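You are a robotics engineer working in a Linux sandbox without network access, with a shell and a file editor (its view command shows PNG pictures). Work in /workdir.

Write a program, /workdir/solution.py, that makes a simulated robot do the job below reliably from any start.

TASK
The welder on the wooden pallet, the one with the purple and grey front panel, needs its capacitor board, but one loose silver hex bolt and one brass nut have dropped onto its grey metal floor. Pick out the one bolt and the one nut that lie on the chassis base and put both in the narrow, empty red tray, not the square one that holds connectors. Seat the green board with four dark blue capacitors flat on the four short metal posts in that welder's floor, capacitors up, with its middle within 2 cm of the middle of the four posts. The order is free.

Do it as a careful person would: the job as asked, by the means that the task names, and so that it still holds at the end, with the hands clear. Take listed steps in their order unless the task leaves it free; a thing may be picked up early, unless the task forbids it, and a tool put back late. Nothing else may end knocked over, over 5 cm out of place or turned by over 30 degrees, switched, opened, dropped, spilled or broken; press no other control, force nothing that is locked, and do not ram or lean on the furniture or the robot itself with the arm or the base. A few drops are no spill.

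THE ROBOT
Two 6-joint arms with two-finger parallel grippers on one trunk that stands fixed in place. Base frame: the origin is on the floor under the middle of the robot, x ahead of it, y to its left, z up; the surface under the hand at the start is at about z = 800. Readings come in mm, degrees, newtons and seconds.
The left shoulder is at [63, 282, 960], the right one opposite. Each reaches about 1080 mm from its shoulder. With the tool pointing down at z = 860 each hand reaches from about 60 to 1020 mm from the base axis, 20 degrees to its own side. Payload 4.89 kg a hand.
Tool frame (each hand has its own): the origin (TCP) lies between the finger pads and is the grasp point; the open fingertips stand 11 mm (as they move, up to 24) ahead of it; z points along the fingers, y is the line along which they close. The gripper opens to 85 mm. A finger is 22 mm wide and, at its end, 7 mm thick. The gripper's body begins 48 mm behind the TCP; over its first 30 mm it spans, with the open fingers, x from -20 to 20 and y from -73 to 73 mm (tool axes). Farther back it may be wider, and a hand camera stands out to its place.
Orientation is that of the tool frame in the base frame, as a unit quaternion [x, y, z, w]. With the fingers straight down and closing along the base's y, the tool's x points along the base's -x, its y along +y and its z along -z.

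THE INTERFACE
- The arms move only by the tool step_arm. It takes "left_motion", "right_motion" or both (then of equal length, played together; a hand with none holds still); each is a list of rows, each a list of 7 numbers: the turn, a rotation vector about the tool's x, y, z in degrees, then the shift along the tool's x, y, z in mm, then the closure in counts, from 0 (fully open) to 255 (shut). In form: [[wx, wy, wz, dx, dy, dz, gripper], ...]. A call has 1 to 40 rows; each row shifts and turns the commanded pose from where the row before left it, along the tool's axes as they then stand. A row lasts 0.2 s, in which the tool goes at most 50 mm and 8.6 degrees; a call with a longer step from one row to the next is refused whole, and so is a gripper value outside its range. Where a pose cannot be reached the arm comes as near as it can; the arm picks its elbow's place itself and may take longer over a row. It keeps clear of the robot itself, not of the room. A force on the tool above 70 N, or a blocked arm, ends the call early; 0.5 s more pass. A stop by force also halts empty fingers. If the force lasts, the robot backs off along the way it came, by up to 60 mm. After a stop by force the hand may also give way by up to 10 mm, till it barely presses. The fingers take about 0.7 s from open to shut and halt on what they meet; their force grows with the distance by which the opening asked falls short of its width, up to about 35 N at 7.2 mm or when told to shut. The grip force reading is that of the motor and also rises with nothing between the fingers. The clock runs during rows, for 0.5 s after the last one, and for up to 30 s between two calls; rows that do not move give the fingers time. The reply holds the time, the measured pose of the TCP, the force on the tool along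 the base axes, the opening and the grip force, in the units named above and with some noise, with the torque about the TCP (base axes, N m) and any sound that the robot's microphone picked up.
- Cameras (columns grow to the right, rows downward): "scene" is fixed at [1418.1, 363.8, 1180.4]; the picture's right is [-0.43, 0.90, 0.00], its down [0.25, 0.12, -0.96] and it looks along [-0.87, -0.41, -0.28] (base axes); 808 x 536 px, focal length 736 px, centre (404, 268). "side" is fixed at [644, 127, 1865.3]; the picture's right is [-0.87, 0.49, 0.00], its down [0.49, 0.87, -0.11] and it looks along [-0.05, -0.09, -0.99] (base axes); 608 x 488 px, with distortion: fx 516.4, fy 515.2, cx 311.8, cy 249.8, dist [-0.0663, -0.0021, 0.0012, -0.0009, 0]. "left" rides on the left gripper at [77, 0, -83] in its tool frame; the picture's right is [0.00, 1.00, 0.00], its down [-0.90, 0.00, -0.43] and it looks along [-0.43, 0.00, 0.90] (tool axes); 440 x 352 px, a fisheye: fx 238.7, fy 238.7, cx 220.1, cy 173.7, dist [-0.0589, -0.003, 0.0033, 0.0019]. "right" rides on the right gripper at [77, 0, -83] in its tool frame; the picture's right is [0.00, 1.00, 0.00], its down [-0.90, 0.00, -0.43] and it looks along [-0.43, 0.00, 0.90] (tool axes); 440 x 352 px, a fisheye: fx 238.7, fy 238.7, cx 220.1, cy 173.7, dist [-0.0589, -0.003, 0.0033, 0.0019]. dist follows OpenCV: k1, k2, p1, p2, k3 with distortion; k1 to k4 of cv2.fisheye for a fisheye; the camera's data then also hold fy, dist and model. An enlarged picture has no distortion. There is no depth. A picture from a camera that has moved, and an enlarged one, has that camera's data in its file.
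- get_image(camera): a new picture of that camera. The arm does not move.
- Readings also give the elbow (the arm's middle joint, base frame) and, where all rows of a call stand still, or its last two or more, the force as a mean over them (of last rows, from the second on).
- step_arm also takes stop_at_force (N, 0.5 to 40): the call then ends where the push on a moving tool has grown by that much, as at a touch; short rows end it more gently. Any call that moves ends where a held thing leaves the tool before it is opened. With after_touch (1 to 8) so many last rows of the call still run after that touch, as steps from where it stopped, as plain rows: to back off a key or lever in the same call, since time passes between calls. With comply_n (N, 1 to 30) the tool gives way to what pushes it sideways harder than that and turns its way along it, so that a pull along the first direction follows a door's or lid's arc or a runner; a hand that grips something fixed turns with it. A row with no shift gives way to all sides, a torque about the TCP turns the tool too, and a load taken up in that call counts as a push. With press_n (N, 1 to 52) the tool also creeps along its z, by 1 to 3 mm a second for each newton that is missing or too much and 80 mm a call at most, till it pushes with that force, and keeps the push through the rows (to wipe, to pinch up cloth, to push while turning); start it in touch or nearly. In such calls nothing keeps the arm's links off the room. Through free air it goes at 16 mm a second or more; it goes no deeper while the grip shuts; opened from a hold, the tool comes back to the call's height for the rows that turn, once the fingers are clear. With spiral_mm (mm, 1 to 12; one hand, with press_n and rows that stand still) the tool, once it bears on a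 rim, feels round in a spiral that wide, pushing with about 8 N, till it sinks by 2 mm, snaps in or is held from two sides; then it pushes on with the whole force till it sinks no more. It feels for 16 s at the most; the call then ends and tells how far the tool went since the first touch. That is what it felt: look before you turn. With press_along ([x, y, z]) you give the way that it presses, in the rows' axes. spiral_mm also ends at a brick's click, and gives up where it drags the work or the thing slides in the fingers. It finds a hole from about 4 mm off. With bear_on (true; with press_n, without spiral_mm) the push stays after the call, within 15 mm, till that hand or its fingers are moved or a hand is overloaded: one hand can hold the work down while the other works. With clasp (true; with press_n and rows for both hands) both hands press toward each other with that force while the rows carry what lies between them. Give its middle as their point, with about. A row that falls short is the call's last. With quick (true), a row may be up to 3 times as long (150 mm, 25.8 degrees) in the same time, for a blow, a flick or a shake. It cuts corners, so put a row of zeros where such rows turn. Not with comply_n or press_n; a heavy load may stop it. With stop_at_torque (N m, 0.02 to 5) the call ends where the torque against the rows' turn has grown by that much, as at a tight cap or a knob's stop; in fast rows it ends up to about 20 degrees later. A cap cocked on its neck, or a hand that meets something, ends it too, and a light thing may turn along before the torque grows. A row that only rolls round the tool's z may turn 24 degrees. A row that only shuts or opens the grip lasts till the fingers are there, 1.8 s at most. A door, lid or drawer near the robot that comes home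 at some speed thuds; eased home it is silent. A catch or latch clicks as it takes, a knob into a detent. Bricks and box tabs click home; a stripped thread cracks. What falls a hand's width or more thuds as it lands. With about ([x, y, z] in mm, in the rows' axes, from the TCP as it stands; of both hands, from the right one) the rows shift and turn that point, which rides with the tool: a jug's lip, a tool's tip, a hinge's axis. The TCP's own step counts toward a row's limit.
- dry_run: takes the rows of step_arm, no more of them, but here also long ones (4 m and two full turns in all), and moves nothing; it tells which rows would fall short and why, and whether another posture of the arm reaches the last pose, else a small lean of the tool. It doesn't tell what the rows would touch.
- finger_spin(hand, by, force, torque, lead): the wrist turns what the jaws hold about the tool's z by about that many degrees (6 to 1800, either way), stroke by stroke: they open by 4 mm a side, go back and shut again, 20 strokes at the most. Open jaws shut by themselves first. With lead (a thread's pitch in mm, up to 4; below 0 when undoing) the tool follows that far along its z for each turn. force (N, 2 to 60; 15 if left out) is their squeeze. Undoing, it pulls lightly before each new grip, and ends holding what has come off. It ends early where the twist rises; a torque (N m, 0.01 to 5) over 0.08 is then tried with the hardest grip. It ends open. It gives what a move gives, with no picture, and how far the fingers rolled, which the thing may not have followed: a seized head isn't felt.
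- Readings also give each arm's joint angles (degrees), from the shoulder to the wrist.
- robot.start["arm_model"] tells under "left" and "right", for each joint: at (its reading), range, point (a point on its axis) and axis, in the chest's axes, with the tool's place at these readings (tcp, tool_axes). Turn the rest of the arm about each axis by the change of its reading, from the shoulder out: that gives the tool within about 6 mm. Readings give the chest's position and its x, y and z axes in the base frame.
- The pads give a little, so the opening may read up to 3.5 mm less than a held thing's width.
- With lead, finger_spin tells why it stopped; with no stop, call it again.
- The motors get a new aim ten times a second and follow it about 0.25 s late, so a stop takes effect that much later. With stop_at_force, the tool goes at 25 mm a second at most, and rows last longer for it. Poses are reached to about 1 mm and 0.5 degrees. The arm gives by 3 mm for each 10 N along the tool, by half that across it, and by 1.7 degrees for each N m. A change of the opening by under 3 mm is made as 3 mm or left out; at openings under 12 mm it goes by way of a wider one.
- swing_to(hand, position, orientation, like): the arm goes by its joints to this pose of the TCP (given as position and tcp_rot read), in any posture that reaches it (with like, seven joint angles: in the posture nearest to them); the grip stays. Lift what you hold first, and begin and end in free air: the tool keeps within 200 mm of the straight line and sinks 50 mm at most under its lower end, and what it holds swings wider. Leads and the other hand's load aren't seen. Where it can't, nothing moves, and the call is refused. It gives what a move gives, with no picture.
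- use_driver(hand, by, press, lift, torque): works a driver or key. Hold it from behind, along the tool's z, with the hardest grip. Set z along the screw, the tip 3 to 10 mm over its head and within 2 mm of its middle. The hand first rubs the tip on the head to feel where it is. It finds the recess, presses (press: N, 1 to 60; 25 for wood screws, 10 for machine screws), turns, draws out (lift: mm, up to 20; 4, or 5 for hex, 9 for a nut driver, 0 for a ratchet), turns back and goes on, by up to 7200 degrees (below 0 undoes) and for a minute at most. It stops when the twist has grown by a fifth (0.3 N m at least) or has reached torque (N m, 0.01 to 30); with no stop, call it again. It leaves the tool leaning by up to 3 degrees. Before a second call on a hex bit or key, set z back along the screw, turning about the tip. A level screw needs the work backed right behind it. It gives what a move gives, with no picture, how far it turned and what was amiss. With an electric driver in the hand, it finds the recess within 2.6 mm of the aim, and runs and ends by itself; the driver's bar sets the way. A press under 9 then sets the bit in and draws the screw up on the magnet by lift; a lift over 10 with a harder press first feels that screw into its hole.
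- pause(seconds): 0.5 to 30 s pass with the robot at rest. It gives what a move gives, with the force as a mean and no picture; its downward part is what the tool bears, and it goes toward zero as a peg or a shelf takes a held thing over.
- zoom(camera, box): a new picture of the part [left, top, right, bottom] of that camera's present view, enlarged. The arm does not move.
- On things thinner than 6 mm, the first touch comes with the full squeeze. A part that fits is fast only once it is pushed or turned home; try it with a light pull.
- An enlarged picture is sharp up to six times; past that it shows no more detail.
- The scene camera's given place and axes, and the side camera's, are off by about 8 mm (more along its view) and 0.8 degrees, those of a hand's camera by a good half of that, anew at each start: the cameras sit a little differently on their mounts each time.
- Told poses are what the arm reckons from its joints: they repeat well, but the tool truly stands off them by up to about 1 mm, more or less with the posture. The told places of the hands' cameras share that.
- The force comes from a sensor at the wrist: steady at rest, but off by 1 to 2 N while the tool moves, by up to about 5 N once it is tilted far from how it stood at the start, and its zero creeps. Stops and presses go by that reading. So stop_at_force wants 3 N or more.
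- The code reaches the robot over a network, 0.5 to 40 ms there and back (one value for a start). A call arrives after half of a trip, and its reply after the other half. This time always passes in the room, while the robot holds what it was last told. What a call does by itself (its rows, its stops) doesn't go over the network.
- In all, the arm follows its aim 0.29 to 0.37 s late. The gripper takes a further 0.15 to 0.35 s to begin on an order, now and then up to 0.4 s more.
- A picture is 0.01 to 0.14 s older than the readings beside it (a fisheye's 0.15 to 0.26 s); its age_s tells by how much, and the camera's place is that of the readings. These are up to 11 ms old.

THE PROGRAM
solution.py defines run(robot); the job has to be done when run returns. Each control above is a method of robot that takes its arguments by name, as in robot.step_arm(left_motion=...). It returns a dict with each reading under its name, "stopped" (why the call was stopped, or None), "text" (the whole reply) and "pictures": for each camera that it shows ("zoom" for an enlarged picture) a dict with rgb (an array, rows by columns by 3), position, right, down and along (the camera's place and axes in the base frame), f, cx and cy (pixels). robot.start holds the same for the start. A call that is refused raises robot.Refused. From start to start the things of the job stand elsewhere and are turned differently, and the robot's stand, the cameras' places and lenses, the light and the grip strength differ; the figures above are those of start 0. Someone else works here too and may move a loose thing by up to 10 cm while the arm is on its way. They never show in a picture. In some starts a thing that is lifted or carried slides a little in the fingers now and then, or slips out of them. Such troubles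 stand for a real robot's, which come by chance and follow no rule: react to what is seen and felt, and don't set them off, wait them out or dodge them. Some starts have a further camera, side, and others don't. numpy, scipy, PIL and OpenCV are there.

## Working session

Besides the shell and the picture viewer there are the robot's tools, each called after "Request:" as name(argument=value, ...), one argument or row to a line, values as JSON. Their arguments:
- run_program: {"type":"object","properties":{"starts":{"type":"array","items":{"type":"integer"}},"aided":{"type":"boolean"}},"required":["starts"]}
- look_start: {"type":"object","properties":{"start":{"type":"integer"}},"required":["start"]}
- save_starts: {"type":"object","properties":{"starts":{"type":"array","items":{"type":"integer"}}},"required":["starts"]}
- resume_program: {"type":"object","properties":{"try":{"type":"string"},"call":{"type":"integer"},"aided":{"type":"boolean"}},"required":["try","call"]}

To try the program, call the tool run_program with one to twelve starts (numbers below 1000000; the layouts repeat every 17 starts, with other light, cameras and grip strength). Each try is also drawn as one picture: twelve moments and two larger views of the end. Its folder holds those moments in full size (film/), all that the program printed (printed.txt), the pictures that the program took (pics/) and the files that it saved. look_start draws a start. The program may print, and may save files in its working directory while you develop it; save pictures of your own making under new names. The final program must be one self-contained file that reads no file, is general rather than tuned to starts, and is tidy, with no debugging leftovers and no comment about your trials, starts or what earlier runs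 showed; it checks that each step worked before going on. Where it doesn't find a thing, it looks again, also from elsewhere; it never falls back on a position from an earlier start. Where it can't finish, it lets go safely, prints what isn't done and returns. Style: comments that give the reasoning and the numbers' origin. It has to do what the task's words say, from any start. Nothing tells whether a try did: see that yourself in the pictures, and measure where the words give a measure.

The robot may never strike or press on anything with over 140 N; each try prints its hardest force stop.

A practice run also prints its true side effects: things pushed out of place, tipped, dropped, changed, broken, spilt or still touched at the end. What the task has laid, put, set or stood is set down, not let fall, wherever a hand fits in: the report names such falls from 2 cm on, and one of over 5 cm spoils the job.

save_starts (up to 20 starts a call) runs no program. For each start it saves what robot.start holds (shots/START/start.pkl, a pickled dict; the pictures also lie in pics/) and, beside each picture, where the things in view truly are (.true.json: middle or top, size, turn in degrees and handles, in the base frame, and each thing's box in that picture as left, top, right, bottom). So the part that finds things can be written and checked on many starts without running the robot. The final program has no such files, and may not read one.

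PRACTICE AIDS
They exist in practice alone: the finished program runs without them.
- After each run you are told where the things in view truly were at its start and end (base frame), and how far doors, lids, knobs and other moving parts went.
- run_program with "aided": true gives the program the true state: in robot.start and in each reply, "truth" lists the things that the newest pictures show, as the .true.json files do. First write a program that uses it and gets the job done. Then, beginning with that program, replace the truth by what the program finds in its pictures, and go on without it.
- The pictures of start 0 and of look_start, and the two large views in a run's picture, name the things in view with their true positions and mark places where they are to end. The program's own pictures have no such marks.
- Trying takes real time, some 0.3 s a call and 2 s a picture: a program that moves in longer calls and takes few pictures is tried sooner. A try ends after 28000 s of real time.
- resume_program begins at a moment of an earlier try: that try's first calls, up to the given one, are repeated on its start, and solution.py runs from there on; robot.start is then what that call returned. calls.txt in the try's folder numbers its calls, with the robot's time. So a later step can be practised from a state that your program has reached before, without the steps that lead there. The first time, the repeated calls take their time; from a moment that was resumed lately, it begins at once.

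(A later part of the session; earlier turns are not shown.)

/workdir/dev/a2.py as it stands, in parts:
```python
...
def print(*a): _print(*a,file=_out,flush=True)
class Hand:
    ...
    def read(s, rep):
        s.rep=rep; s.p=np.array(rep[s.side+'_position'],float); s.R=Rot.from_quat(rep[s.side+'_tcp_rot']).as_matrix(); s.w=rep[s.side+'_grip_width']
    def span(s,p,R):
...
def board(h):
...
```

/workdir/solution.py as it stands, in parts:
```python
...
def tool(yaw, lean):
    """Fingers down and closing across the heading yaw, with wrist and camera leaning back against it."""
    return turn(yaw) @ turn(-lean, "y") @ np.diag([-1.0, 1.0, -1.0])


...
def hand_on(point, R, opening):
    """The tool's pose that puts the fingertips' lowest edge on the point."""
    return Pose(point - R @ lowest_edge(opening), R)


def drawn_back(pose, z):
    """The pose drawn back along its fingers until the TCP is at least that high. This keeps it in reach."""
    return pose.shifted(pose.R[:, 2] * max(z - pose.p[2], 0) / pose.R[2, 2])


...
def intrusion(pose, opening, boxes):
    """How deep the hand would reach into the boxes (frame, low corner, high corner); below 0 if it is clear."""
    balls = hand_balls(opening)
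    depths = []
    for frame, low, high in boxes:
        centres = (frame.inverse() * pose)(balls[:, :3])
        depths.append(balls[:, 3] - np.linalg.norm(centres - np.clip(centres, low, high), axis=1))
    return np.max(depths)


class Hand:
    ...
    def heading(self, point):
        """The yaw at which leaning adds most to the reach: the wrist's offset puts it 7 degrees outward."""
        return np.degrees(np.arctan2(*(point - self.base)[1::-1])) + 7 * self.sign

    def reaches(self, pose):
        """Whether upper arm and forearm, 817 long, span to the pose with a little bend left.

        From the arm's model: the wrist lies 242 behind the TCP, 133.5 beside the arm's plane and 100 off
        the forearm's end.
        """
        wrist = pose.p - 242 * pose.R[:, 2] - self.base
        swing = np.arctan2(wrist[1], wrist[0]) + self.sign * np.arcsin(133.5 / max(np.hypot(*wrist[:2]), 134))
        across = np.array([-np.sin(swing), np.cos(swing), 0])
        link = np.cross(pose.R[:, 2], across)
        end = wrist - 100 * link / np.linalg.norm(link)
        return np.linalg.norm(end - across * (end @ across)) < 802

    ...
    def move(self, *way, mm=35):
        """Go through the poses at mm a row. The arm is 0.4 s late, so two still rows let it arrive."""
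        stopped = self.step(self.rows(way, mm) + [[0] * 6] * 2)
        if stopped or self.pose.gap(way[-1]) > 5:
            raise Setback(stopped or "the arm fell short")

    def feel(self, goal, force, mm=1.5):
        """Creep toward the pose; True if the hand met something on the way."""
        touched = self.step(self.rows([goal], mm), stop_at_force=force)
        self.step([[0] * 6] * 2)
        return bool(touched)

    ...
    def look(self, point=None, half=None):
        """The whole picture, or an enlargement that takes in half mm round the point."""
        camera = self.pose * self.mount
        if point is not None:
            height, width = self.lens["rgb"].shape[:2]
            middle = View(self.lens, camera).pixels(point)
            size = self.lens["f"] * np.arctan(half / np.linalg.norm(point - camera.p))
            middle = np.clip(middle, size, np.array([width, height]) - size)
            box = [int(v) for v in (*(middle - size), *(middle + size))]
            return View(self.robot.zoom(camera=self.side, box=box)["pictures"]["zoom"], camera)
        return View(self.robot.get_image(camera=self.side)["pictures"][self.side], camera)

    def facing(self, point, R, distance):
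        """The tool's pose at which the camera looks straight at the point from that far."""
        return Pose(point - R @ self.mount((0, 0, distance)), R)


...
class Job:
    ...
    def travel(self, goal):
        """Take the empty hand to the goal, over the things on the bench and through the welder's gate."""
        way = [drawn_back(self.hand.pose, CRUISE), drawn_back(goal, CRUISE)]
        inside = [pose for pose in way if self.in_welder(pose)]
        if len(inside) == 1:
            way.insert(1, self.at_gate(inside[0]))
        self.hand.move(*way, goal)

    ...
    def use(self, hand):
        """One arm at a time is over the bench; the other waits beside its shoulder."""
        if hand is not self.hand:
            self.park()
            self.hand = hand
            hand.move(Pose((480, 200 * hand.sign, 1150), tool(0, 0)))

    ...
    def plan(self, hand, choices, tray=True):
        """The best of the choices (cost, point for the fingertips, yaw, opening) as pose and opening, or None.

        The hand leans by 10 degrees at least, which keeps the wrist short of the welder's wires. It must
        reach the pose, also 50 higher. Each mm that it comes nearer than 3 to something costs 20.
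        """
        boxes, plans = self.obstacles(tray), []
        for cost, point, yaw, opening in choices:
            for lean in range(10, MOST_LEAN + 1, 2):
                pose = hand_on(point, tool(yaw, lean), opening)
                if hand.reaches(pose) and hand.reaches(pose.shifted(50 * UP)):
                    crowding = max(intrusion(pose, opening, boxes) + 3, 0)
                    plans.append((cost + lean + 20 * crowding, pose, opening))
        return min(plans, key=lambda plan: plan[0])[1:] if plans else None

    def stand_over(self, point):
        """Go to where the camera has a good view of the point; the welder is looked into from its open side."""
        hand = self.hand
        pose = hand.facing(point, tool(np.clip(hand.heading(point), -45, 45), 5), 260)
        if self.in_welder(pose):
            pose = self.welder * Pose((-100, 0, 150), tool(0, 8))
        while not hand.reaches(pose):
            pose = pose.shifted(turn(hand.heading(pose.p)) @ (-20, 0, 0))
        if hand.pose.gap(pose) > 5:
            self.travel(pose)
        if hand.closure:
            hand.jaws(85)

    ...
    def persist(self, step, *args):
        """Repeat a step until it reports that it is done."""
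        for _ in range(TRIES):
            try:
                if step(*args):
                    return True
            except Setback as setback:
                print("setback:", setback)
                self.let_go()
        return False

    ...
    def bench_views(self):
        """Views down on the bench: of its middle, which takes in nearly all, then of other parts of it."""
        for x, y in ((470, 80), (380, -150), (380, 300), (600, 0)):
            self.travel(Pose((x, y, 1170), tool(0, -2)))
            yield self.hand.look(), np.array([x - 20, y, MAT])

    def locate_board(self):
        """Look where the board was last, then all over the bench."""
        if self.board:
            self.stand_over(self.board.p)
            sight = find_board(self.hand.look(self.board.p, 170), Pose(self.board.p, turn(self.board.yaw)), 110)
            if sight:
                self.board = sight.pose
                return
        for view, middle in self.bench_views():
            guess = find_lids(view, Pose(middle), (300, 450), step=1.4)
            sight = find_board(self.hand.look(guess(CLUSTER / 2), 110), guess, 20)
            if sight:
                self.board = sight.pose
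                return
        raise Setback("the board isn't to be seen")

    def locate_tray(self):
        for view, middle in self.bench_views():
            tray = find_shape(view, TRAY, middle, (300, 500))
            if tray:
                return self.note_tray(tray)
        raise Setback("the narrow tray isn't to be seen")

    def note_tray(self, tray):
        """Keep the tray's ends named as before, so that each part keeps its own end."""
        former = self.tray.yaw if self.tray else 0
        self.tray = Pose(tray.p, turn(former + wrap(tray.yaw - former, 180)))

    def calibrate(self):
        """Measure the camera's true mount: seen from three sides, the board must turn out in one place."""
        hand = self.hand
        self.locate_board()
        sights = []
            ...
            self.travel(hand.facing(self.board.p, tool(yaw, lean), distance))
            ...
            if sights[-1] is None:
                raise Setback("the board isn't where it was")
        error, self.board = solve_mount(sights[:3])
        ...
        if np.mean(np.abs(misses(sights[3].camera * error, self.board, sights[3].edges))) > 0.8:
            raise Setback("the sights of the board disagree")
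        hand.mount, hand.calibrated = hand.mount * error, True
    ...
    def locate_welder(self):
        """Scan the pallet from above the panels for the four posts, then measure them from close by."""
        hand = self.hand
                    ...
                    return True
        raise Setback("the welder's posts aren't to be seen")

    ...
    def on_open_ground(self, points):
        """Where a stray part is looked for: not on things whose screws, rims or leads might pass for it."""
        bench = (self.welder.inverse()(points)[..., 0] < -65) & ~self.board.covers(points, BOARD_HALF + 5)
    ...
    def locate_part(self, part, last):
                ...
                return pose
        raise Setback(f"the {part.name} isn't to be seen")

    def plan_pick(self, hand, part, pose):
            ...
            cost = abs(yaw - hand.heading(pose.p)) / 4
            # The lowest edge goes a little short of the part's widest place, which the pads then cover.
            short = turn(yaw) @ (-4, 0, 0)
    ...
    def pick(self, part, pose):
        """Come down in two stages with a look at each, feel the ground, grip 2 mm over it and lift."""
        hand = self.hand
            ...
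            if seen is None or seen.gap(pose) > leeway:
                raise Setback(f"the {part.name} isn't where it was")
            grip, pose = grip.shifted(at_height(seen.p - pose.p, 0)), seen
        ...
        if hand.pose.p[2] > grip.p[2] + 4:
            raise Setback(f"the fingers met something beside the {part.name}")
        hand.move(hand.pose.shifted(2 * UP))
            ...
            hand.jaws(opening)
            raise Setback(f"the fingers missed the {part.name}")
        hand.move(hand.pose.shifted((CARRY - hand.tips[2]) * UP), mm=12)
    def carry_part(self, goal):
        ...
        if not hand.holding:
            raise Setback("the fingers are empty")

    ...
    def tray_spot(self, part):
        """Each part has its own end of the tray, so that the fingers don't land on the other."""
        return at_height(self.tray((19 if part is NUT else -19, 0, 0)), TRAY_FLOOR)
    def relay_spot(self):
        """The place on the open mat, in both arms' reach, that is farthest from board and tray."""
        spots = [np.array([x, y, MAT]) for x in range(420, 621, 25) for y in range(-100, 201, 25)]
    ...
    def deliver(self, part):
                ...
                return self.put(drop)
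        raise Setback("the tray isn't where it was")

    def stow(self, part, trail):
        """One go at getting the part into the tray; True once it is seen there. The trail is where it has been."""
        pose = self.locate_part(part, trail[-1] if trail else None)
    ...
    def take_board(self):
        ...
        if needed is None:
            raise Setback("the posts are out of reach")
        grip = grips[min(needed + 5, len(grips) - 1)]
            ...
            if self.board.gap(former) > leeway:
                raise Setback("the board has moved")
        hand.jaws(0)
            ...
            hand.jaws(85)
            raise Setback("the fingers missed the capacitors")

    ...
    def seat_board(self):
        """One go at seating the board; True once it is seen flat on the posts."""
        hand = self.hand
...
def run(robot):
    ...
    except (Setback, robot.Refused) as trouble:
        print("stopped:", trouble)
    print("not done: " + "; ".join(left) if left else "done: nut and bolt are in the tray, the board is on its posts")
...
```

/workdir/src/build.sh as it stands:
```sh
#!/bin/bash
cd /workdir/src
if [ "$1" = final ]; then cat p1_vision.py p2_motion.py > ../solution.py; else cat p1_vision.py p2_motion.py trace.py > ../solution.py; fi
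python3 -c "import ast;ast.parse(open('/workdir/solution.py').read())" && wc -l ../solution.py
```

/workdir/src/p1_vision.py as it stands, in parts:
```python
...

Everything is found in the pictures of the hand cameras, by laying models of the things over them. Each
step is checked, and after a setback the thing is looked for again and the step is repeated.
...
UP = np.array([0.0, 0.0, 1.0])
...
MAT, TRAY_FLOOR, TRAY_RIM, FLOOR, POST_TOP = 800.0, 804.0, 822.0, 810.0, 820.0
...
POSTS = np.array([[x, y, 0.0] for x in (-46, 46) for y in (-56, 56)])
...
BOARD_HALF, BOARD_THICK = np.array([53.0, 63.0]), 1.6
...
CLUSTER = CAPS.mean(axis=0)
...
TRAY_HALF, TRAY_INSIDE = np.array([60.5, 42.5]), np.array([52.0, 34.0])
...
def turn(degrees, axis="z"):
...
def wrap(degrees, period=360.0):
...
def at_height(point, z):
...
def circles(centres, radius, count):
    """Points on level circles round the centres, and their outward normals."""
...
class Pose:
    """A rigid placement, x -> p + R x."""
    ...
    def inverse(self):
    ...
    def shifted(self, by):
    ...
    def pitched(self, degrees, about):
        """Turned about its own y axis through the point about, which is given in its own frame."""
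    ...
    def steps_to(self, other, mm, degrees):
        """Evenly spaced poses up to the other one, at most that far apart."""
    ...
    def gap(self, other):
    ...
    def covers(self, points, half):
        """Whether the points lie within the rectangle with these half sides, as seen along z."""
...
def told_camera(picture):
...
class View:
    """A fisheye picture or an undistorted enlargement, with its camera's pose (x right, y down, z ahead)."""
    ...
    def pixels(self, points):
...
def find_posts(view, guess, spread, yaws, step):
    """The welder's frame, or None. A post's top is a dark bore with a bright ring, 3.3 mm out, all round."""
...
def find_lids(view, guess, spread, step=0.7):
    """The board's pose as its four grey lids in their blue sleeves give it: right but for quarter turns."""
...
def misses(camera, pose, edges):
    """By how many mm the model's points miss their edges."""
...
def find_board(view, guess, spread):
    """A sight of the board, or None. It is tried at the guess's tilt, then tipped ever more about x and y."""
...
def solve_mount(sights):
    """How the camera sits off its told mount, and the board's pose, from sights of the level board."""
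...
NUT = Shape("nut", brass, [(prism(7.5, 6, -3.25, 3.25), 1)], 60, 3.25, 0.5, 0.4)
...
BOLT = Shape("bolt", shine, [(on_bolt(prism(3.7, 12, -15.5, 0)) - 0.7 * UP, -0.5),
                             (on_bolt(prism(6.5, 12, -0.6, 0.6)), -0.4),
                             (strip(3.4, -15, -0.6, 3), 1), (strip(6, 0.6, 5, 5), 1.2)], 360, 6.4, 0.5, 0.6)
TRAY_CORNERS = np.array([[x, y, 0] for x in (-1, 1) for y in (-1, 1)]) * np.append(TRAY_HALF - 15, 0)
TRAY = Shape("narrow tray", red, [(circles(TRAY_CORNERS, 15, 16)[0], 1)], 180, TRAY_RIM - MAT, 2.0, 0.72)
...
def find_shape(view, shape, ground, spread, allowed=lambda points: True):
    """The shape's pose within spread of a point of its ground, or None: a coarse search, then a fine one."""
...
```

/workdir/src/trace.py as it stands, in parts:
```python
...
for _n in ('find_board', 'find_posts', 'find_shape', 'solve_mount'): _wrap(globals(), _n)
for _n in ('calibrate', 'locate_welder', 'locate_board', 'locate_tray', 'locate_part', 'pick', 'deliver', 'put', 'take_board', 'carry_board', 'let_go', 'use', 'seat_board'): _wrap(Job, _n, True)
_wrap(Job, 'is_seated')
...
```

```bash
cd /workdir/src; sed -i 's/360, 6.4, 0.5, 0.6)/360, 6.4, 0.5, 0.65)/' p1_vision.py; cat > p2_motion.py <<'E'

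# ---------------------------------------------------------------- the hand

class Setback(Exception):
    """A step didn't work and may be tried again."""


def tool(yaw, lean):
    """Fingers down and closing across the heading yaw, with wrist and camera leaning back against it."""
    return turn(yaw) @ turn(-lean, "y") @ np.diag([-1.0, 1.0, -1.0])


def lowest_edge(opening):
    """The fingertips' edge on the camera's side, in the tool's frame: the lowest of a leaning hand.

    The fingers are 22 wide. They swing on 57.5 mm links, from 11 ahead of the TCP when open to 24 when shut.
    """
    return np.array([11, 0, np.sqrt(57.5 ** 2 - (opening / 2 - 5.6) ** 2) - 33])


def hand_on(point, R, opening):
    """The tool's pose that puts the fingertips' lowest edge on the point."""
    return Pose(point - R @ lowest_edge(opening), R)


def drawn_back(pose, z):
    """The pose drawn back along its fingers until the TCP is at least that high. This keeps it in reach."""
    return pose.shifted(pose.R[:, 2] * max(z - pose.p[2], 0) / pose.R[2, 2])


class Hand:
    def __init__(self, robot, side):
        self.robot, self.side = robot, side
        self.sign = 1 if side == "left" else -1
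        # Where the first two joints' axes cross, from the arm's model.
        self.base = np.array([60.0, 420.0 * self.sign, 960.0])
        self.lens = robot.start["pictures"][side]
        self.closure, self.calibrated = 0, False
        self.read(robot.start)
        self.mount = self.pose.inverse() * told_camera(self.lens)

    def read(self, reply):
        R = Rotation.from_quat(reply[self.side + "_tcp_rot"]).as_matrix()
        self.pose, self.width = Pose(reply[self.side + "_position"], R), reply[self.side + "_grip_width"]

    @property
    def holding(self):
        return self.closure == 255 and self.width > 3

    @property
    def tips(self):
        return self.pose(lowest_edge(self.width))

    def heading(self, point):
        """The yaw at which leaning adds most to the reach: the wrist's offset puts it 7 degrees outward."""
        x, y, _ = point - self.base
        return np.degrees(np.arctan2(y, x)) + 7 * self.sign

    def wrist(self, pose):
        """The wrist's three corners from the hand to the forearm, 242, 100 and 133.5 apart in the arm's model."""
        first = pose.p - 242 * pose.R[:, 2]
        x, y, _ = first - self.base
        swing = np.arctan2(y, x) + self.sign * np.arcsin(133.5 / max(np.hypot(x, y), 134))
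        across = np.array([-np.sin(swing), np.cos(swing), 0])
        link = np.cross(pose.R[:, 2], across)
        second = first - 100 * link / np.linalg.norm(link)
        return first, second, second - across * ((second - self.base) @ across)

    def reaches(self, pose):
        """Whether upper arm and forearm, 817 long, span to the pose with a little bend left."""
        return np.linalg.norm(self.wrist(pose)[2] - self.base) < 802

    def intrusion(self, pose, opening, boxes):
        """How deep the hand would reach into the boxes (frame, low corner, high corner); below 0 if it is clear.

        Balls (x, y, z, radius) stand for the fingers and their links, the body, the camera and the wrist.
        """
        y, tip = opening / 2, lowest_edge(opening)[2]
        finger = [(x, y + 3.5, tip - 3.5, 4) for x in (-7.5, 0, 7.5)] + [(0, y + 8, 0, 13), (0, y + 12, -40, 20)]
        body = [(0, 0, -100, 45), (0, 0, -170, 45), (77, 0, -90, 30)]
        balls = np.vstack([finger, np.multiply(finger, (1, -1, 1, 1)), body])
        first, second, third = self.wrist(pose)
        centres = np.vstack([pose(balls[:, :3]), first, second, (second + third) / 2, third])
        radii = np.append(balls[:, 3], [50] * 4)
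        depths = []
        for frame, low, high in boxes:
            local = frame.inverse()(centres)
            depths.append(radii - np.linalg.norm(local - np.clip(local, low, high), axis=1))
        return np.max(depths)

    def step(self, rows, **options):
        """Play the rows, 40 a call, and tell why they were stopped, if they were."""
        rows = [[float(v) for v in row] + [self.closure] for row in rows]
        for first in range(0, len(rows), 40):
            reply = self.robot.step_arm(**{self.side + "_motion": rows[first:first + 40]}, **options)
            self.read(reply)
            if reply["stopped"]:
                return reply["stopped"]
        return None

    def rows(self, way, mm):
        rows, last = [], self.pose
        for goal in way:
            for pose in last.steps_to(goal, mm, 7):
                change = last.inverse() * pose
                rows.append([*Rotation.from_matrix(change.R).as_rotvec(degrees=True), *change.p])
                last = pose
        return rows

    def move(self, *way, mm=35):
        """Go through the poses at mm a row. The arm is 0.4 s late, so two still rows let it arrive."""
        stopped = self.step(self.rows(way, mm) + [[0] * 6] * 2)
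        if stopped or self.pose.gap(way[-1]) > 5:
            raise Setback(stopped or "the arm fell short")

    def feel(self, goal, force, mm=1.5):
        """Creep toward the pose; True if the hand met something on the way."""
        touched = self.step(self.rows([goal], mm), stop_at_force=force)
        self.step([[0] * 6] * 2)
        return bool(touched)

    def jaws(self, opening):
        # The opening shrinks from 85 by a third of a mm for each count.
        self.closure = int(np.clip(round((85 - opening) * 3), 0, 255))
        self.step([[0] * 6])

    def look(self, point=None, half=None):
        """The whole picture, or an enlargement that takes in half mm round the point."""
        camera = self.pose * self.mount
        if point is None:
            return View(self.robot.get_image(camera=self.side)["pictures"][self.side], camera)
        size = self.lens["f"] * min(np.arctan(half / np.linalg.norm(point - camera.p)), 0.6)
        middle = np.clip(View(self.lens, camera).pixels(point), size, np.array(self.lens["rgb"].shape[1::-1]) - size)
        box = [int(v) for v in (*(middle - size), *(middle + size))]
        return View(self.robot.zoom(camera=self.side, box=box)["pictures"]["zoom"], camera)

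    def facing(self, point, R, distance):
        """The tool's pose at which the camera looks straight at the point from that far."""
        return Pose(point - R @ self.mount((0, 0, distance)), R)


# ---------------------------------------------------------------- the job

# What is carried passes 2 cm over rims, lips and posts, and has only 4 cm to fall if it slips.
CARRY = MAT + 42
# With its TCP this high an empty hand clears all but the welder's panels, the seated board included.
CRUISE = 925.0
# The welder is open toward the robot. The hand goes in and out through a gate this far along its x.
GATE = -190.0
# The hand leans toward the robot by 10 degrees at least, which keeps the wrist short of the welder's
# panels, and by more as the reach needs. Past 26 the camera would come down among the things on the bench.
LEANS = range(10, 27)
# How often a step is tried before the program gives it up.
TRIES = 8

# What stands in the hand's way round the welder, as low and high corners in its frame.
WELDER = [((-62, -220, -20), (65, -125, 192)),  # front panel and its terminals
          ((15, -220, 175), (80, -80, 240)),  # wires at its top
          ((-62, 100, -20), (65, 170, 192)),  # breaker, fan and rear panel
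          ((-63, -160, -20), (-56, 140, 2)), ((56, -160, -20), (63, 140, 2)),  # the floor's lips
          ((-164, -60, -20), (-84, 20, 2)),  # dish of screws
          ((-195, -600, -20), (-65, -120, 25)), ((-195, 110, -20), (-65, 600, 25)),  # air tools and leads
          *[(post - (4.5, 4.5, 10), post + (4.5, 4.5, 0)) for post in POSTS]]
FLOOR_HALF = np.array([53.0, 102.0])

# Openings that leave 10 mm on each side of a part: both are 13 across, and the bolt is 21 long.
OPEN_ACROSS, OPEN_ALONG = 33, 41
# The board is held by the sides of its capacitors, 63 across. At this depth the open fingertips still
# stay over the relay beside them, which is 22 high.
BOARD_GRIP = at_height(CLUSTER, 41)


class Job:
    def __init__(self, robot):
        self.right, self.left = Hand(robot, "right"), Hand(robot, "left")
        self.hand = self.left
        self.welder = self.board = self.tray = self.last_place = None
        self.done = set()

    # ------------------------------------------------------------ getting about

    def in_welder(self, pose):
        """Whether a hand there is among the panels, which with their wires stand up to 240 over the posts."""
        if self.welder is None:
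            return False
        x, _, z = self.welder.inverse()(pose.p)
        return x > GATE + 20 and z < 265

    def at_gate(self, pose):
        return pose.shifted(self.welder.R[:, 0] * (GATE - self.welder.inverse()(pose.p)[0]))

    def travel(self, goal):
        """Take the empty hand to the goal, over the things on the bench and through the welder's gate."""
        way = [drawn_back(self.hand.pose, CRUISE), drawn_back(goal, CRUISE)]
        inside = [pose for pose in way if self.in_welder(pose)]
        if len(inside) == 1:
            way.insert(1, self.at_gate(inside[0]))
        self.hand.move(*way, goal)

    def raise_hand(self):
        """Go to a place high over this arm's half of the bench, from where it may go anywhere up there."""
        self.travel(Pose((480, 220 * self.hand.sign, 1150), tool(0, 0)))

    def use(self, hand):
        """One arm at a time is over the bench; the other waits beside its shoulder."""
        if hand is not self.hand:
            self.raise_hand()
            self.hand.move(Pose((330, 620 * self.hand.sign, 1180), tool(30 * self.hand.sign, 0)))
            self.hand = hand
            self.raise_hand()

    def obstacles(self, tray=True):
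        boxes = [(self.welder, low, high) for low, high in WELDER]
        boxes.append((self.board, np.append(-BOARD_HALF, 0), np.append(BOARD_HALF, CLUSTER[2])))
        if tray:
            boxes.append((self.tray, np.append(-TRAY_HALF, -TRAY.height), np.append(TRAY_HALF, 0)))
        return boxes

    def plan(self, hand, choices, tray=True):
        """The best of the choices (cost, point for the fingertips, yaw, opening) as pose and opening, or None.

        The hand must reach the pose, also 50 higher, and stay out of things. A degree of lean costs 1, and
        each mm that the hand comes nearer than 3 to something costs 20.
        """
        boxes, plans = self.obstacles(tray), []
        for cost, point, yaw, opening in choices:
            for lean in LEANS[::2]:
                pose = hand_on(point, tool(yaw, lean), opening)
                if hand.reaches(pose) and hand.reaches(pose.shifted(50 * UP)):
                    depth = hand.intrusion(pose, opening, boxes)
                    if depth < 2:
                        plans.append((cost + lean + 20 * max(depth + 3, 0), pose, opening))
        return min(plans, key=lambda plan: plan[0])[1:] if plans else None

    def stand_over(self, point):
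        """Go to where the camera has a good view of the point; the welder is looked into from its open side."""
        hand = self.hand
        pose = hand.facing(point, tool(np.clip(hand.heading(point), -45, 45), 5), 260)
        if self.in_welder(pose):
            pose = self.welder * Pose((-100, 0, 150), tool(0, 8))
        while not hand.reaches(pose):
            pose = pose.shifted(turn(hand.heading(pose.p)) @ (-20, 0, 0))
        if hand.pose.gap(pose) > 5:
            self.travel(pose)

    def let_go(self):
        """Lower what the hand holds till it stands, open a little, draw the hand back and open it wide."""
        hand = self.hand
        if hand.holding:
            hand.feel(hand.pose.shifted((MAT - 5 - hand.tips[2]) * UP), 4.5)
            hand.jaws(hand.width + 12)
        self.last_place = hand.tips
        hand.move(drawn_back(hand.pose, CRUISE), mm=12)
        hand.jaws(85)

    def persist(self, step, *args):
        """Repeat a step until it reports that it is done."""
        for _ in range(TRIES):
            try:
                if step(*args):
                    return
            except Setback as setback:
                print("setback:", setback)
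                self.let_go()
        raise Setback(f"{TRIES} tries weren't enough")

    # ------------------------------------------------------------ looking round

    def bench_views(self):
        """Views down on the bench: of its middle, which takes in nearly all, then of other parts of it."""
        for x, y in ((470, 80), (400, -150), (400, 300), (600, 0)):
            self.travel(Pose((x, y, 1170), tool(0, -2)))
            yield self.hand.look(), np.array([x - 20, y, MAT])

    def locate_board(self):
        """Look where the board was last, at the height of the mat and of the posts, then all over the bench."""
        if self.board:
            self.stand_over(at_height(self.board.p, MAT))
            view = self.hand.look(at_height(self.board.p, POST_TOP), 150)
            for z in sorted((MAT, POST_TOP), key=lambda z: abs(z - self.ground(self.board.p)[2] - 5)):
                sight = find_board(view, Pose(at_height(self.board.p, z), turn(self.board.yaw)), 110)
                if sight:
                    self.board = sight.pose
                    return
        for view, middle in self.bench_views():
            guess = find_lids(view, Pose(middle), (300, 450), step=1.4)
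            sight = find_board(self.hand.look(guess(CLUSTER / 2), 110), guess, 20)
            if sight:
                self.board = sight.pose
                return
        raise Setback("the board isn't to be seen")

    def locate_tray(self):
        for view, middle in self.bench_views():
            tray = find_shape(view, TRAY, middle, (300, 500))
            if tray:
                self.note_tray(tray)
                return
        raise Setback("the narrow tray isn't to be seen")

    def note_tray(self, tray):
        """Keep the tray's ends named as before, so that each part keeps its own end."""
        former = self.tray.yaw if self.tray else 0
        self.tray = Pose(tray.p, turn(former + wrap(tray.yaw - former, 180)))

    def survey(self):
        """Others work here too, so the loose things are looked for anew before each errand."""
        self.locate_board()
        self.locate_tray()
        return True

    def calibrate(self):
        """Measure the camera's true mount: seen from three sides, the board must turn out in one place."""
        hand = self.hand
        self.locate_board()
        sights = []
        for yaw, lean, distance in ((-70, -10, 230), (0, 15, 230), (70, -10, 230), (0, 0, 280)):
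            self.travel(hand.facing(self.board.p, tool(yaw, lean), distance))
            sights.append(find_board(hand.look(self.board.p, 100), self.board, 20))
            if sights[-1] is None:
                raise Setback("the board isn't where it was")
        error, self.board = solve_mount(sights[:3])
        # The fourth sight is the check: with the right mount its edges fit to 0.3 mm or so.
        if np.mean(np.abs(misses(sights[3].camera * error, self.board, sights[3].edges))) > 0.8:
            raise Setback("the sights of the board disagree")
        hand.mount, hand.calibrated = hand.mount * error, True
        return True

    def locate_welder(self):
        """Scan the pallet from above the panels for the four posts, then measure them from close by."""
        hand = self.hand
        for x in (900, 780, 1020):
            for y in (-100, -250, 50):
                middle = np.array([x, y, POST_TOP])
                self.travel(Pose((min(x - 160, 740), y, 1110), tool(0, 8)))
                rough = find_posts(hand.look(middle, 150), Pose(middle), 100, range(-30, 31), 0.7)
                if rough:
                    self.welder = rough
                    self.stand_over(rough.p)
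                    fine = find_posts(hand.look(rough.p, 110), rough, 10, np.arange(-3, 3.1, 0.25), 0.35)
                    if fine:
                        self.welder = fine
                        return True
        raise Setback("the welder's posts aren't to be seen")

    # ------------------------------------------------------------ the nut and the bolt

    def on_floor(self, points):
        return self.welder is not None and self.welder.covers(points, FLOOR_HALF)

    def in_tray(self, points):
        return self.tray is not None and self.tray.covers(points, TRAY_INSIDE - 4)

    def on_open_ground(self, points):
        """Where a stray part is looked for: not on things whose screws, rims or leads might pass for it."""
        bench = self.welder.inverse()(points)[..., 0] < -65
        for frame, low, high in self.obstacles():
            bench &= ~(frame * Pose(np.add(low, high) / 2)).covers(points, np.subtract(high, low)[:2] / 2 + 3)
        return bench | self.on_floor(points) | self.in_tray(points)

    def ground(self, point):
        return at_height(point, FLOOR if self.on_floor(point) else TRAY_FLOOR if self.in_tray(point) else MAT)

    def see(self, part, near, spread, allowed):
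        """Right where a part is expected there is little to mistake it for, so a lower score will do there."""
        ground = self.ground(near)
        shape = part._replace(least=0.75 * part.least) if spread <= 20 else part
        return find_shape(self.hand.look(ground, spread + 20), shape, ground, spread, allowed)

    def locate_part(self, part):
        """Look where the hand last was with the part, on the welder's floor, in the tray, then farther round."""
        places = [(self.welder.p, 110, self.on_floor), (self.tray.p, 55, self.in_tray)]
        if self.last_place is not None:
            places = [(self.last_place, spread, self.on_open_ground) for spread in (20, 70)] + places
        places += [(p, 70, self.on_open_ground) for p in circles([places[0][0]], 120, 6)[0]]
        for place, spread, allowed in places:
            self.stand_over(self.ground(place))
            pose = self.see(part, place, spread, allowed)
            if pose:
                return pose
        raise Setback(f"the {part.name} isn't to be seen")

    def plan_pick(self, hand, part, pose):
        """The jaws turn a part square as they shut, so they may come at it askew, at a cost of 1 a degree."""
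        choices, z = [], self.ground(pose.p)[2]
        for yaw in hand.heading(pose.p) + np.arange(-90, 91, 5):
            cost, askew = abs(yaw - hand.heading(pose.p)) / 4, abs(wrap(yaw - pose.yaw, min(part.period, 180)))
            # The fingers' lowest edge goes a little short of the part's widest place, which the pads then cover.
            short = turn(yaw) @ (-4, 0, 0)
            if askew <= 30:
                choices.append((cost + askew, at_height(pose.p + short, z), yaw, OPEN_ACROSS))
            elif askew >= 75:
                choices.append((cost + 120 - askew, at_height(pose((-5, 0, 0)) + short, z), yaw, OPEN_ALONG))
        return self.plan(hand, choices)

    def pick(self, part, pose):
        """Come down in two stages with a look at each, feel the ground, grip 2 mm over it and lift."""
        hand = self.hand
        grip, opening = self.plan_pick(hand, part, pose)
        self.travel(drawn_back(grip, CRUISE))
        hand.jaws(opening)
        # At 15 the fingertips are still over the posts and lips. The second look must bear out the first.
        for height, leeway in ((50, 15), (15, 3)):
            hand.move(drawn_back(grip, grip.p[2] + height), mm=20)
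            seen = self.see(part, pose.p, 20, self.on_open_ground)
            if seen is None or seen.gap(pose) > leeway:
                raise Setback(f"the {part.name} isn't where it was")
            grip, pose = grip.shifted(at_height(seen.p - pose.p, 0)), seen
        hand.move(grip.shifted(14 * UP))
        hand.feel(grip.shifted(-6 * UP), 4)
        if hand.pose.p[2] > grip.p[2] + 4:
            raise Setback(f"the fingers met something beside the {part.name}")
        # The fingertips come forward by over 1 mm as they shut.
        hand.move(hand.pose.shifted(2 * UP))
        hand.jaws(0)
        if not hand.holding or hand.width > 24:
            hand.jaws(opening)
            raise Setback(f"the fingers missed the {part.name}")
        hand.move(hand.pose.shifted((CARRY - hand.tips[2]) * UP), mm=12)

    def carry_part(self, drop):
        """Carry low to over that pose, and only as much higher as it takes to keep 8 mm from things on the way."""
        hand = self.hand
        way = [drop.shifted((CARRY - drop(lowest_edge(hand.width))[2]) * UP)]
        if self.in_welder(hand.pose):
            # This lane leads out between the dish of screws and the breaker.
            x, R = min(self.welder.inverse()(hand.tips)[0], -40), tool(0, 180 - hand.pose.tilt)
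            way = [self.welder * hand_on((s, 45, CARRY - POST_TOP), R, hand.width) for s in (x, GATE - 30)] + way
        poses = [hand.pose]
        for pose in way:
            poses += poses[-1].steps_to(pose, 20, 6)
        boxes = self.obstacles()
        lifts = [next((z for z in range(0, 50, 5) if hand.intrusion(pose.shifted(z * UP), hand.width, boxes) < -8), 0)
                 for pose in poses]
        hand.move(*[pose.shifted(z * UP) for pose, z in zip(poses, maximum_filter1d(lifts, 3))], mm=30)
        if not hand.holding:
            raise Setback("the fingers are empty")

    def plan_drop(self, hand, point):
        """The pose that sets a held part down with the fingers centred on the point, or None."""
        yaws = hand.heading(point) + np.arange(-60, 61, 15)
        choices = [(abs(yaw - hand.heading(point)) / 4, point + turn(yaw) @ (-10, 0, 0), yaw, 25) for yaw in yaws]
        plan = self.plan(hand, choices, tray=not self.in_tray(point))
        return plan and plan[0]

    def tray_spot(self, part):
        """Each part has its own end of the tray, so that the fingers don't land on the other."""
        return at_height(self.tray((19 if part is NUT else -19, 0, 0)), TRAY_FLOOR)

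    def relay_spot(self):
        """The place on the open mat, in both arms' reach, that is farthest from board and tray."""
        spots = [np.array([x, y, MAT]) for x in range(420, 621, 25) for y in range(-100, 201, 25)]
        spots = [p for p in spots if self.welder.inverse()(p)[0] < GATE - 70]
        return max(spots, key=lambda p: min(np.linalg.norm(p - thing.p) for thing in (self.board, self.tray)))

    def deliver(self, part):
        """Bring the held part over its place in the tray or, if this arm can't reach that, over the open mat."""
        hand = self.hand
        for _ in range(TRIES):
            drop = self.plan_drop(hand, self.tray_spot(part))
            if drop is None:
                self.carry_part(self.plan_drop(hand, self.relay_spot()))
                return
            self.carry_part(drop)
            # The fingers hide some of the tray now, and no other one is near, so a lower score will do.
            former = self.tray
            tray = find_shape(hand.look(), TRAY._replace(least=0.55), at_height(former.p, MAT), 120)
            if tray is None:
                break
            self.note_tray(tray)
            if self.tray.gap(former) < 4 and abs(self.tray.yaw - former.yaw) < 10:
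                return
        raise Setback("the tray isn't where it was")

    def stow(self, part):
        """One go at getting the part into the tray; True once it is seen there."""
        pose = self.locate_part(part)
        if self.in_tray(pose.p):
            return True
        able = [hand for hand in (self.right, self.left) if self.plan_pick(hand, part, pose)]
        if not able:
            raise Setback(f"no hand can get at the {part.name}")
        # An arm that can't reach the tray hands the part on to the other by way of the mat.
        self.use(next((hand for hand in able if self.plan_drop(hand, self.tray_spot(part))), able[0]))
        if not self.hand.calibrated:
            self.persist(self.calibrate)
        self.pick(part, pose)
        self.deliver(part)
        self.let_go()
        return False

    def clear_away(self, part):
        """Get the part into the tray; if it was put there before, see that it still is."""
        self.persist(self.survey)
        self.last_place = self.tray_spot(part) if part.name in self.done else None
        self.done.discard(part.name)
        self.persist(self.stow, part)
        self.done.add(part.name)

    # ------------------------------------------------------------ the board

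    def flip(self):
        """The posts take the board either way round, so it goes in the way nearer to how it lies."""
        return 180 * round(wrap(self.board.yaw - self.welder.yaw) / 180)

    def seat(self):
        return self.welder * Pose(R=turn(self.flip()))

    def is_seated(self):
        """The board's holes are 7 in from its edges, so within 4 mm all four corners lie well on their posts."""
        return np.linalg.norm(self.board(POSTS) - self.seat()(POSTS), axis=1).max() < 4

    def sight_board(self):
        """See the board anew from where the hand is, and tell how far it is from where it was thought to be."""
        sight = find_board(self.hand.look(), self.board, 20)
        if sight is None:
            raise Setback("the board isn't where it was")
        moved, self.board = sight.pose.gap(self.board), sight.pose
        return moved

    def take_board(self):
        """Come down round the capacitors in stages, with a look at each, and grip them."""
        hand = self.hand
        grips = [Pose(BOARD_GRIP, tool(self.flip(), lean)) for lean in LEANS]
        grips = [grip for grip in grips if hand.reaches((self.seat() * grip).shifted(25 * UP))]
        if not grips:
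            raise Setback("the posts are out of reach")
        # The hand leans 5 degrees more than the reach needs, as room to level the board by if it tips.
        grip = grips[min(5, len(grips) - 1)]
        self.travel(drawn_back(self.board * grip, CRUISE))
        self.sight_board()
        # At 35 the fingertips are still over the capacitors. The later looks must bear out the first.
        hand.move(drawn_back(self.board * grip, self.board(grip.p)[2] + 35), mm=20)
        if self.sight_board() > 3:
            raise Setback("the board has moved")
        if hand.feel(self.board * grip, 8, mm=5) or self.sight_board() > 4:
            raise Setback("the board isn't between the fingers")
        hand.jaws(0)
        if not 55 < hand.width < 70:
            hand.jaws(85)
            raise Setback("the fingers missed the capacitors")

    def carry_board(self, place, mm):
        """Bring the held board to that place, level unless the reach needs it tipped about its near edge."""
        hand = self.hand
        hold = hand.pose.inverse() * self.board
        ahead = np.sign(place.R[0, 0])
        poses = [place.pitched(-ahead * angle, (-ahead * BOARD_HALF[0], 0, 0)) * hold.inverse() for angle in range(15)]
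        try:
            hand.move(next((pose for pose in poses if hand.reaches(pose)), poses[-1]), mm=mm)
        finally:
            self.board = hand.pose * hold
        if not hand.holding:
            raise Setback("the fingers are empty")

    def seat_board(self):
        """One go at seating the board; True once it is seen flat on the posts."""
        self.locate_board()
        if self.is_seated():
            return True
        self.take_board()
        over = self.seat().shifted((CARRY - POST_TOP) * UP)
        legs = [(Pose(at_height(self.board.p, CARRY), turn(self.board.yaw)), 10)]
        if self.board.gap(over) > 200:
            legs.append((over.shifted(self.welder.R @ (GATE - 30, 0, 0)), 20))
        legs += [(over, 20), (self.seat().shifted(10 * UP), 6)]
        # The board may slide or tip in the fingers, so how it sits in them is seen anew after each leg.
        for place, mm in legs:
            self.carry_board(place, mm)
            self.sight_board()
        self.carry_board(self.seat().shifted(6 * UP), 4)
        self.let_go()
        return False

    # ------------------------------------------------------------ all of it

    def work(self):
        """The parts come first, as the board covers them. At the end they are looked at once more."""
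        self.use(self.right)
        self.persist(self.calibrate)
        self.persist(self.locate_welder)
        for part in (NUT, BOLT):
            self.clear_away(part)
        self.use(self.right)
        self.persist(self.seat_board)
        self.done.add("board")
        for part in (NUT, BOLT):
            self.clear_away(part)


def run(robot):
    job = Job(robot)
    for stage in (job.work, job.let_go, job.raise_hand):
        try:
            stage()
        except (Setback, robot.Refused) as trouble:
            print("stopped:", trouble)
    undone = [name for name in (NUT.name, BOLT.name, "board") if name not in job.done]
    print("not seen in its place: " + ", ".join(undone) if undone else "nut and bolt are in the tray, the board is seated")
E
sed -i "s/'deliver', 'put', /'deliver', /" trace.py; ./build.sh
```

```text
1029 ../solution.py
```

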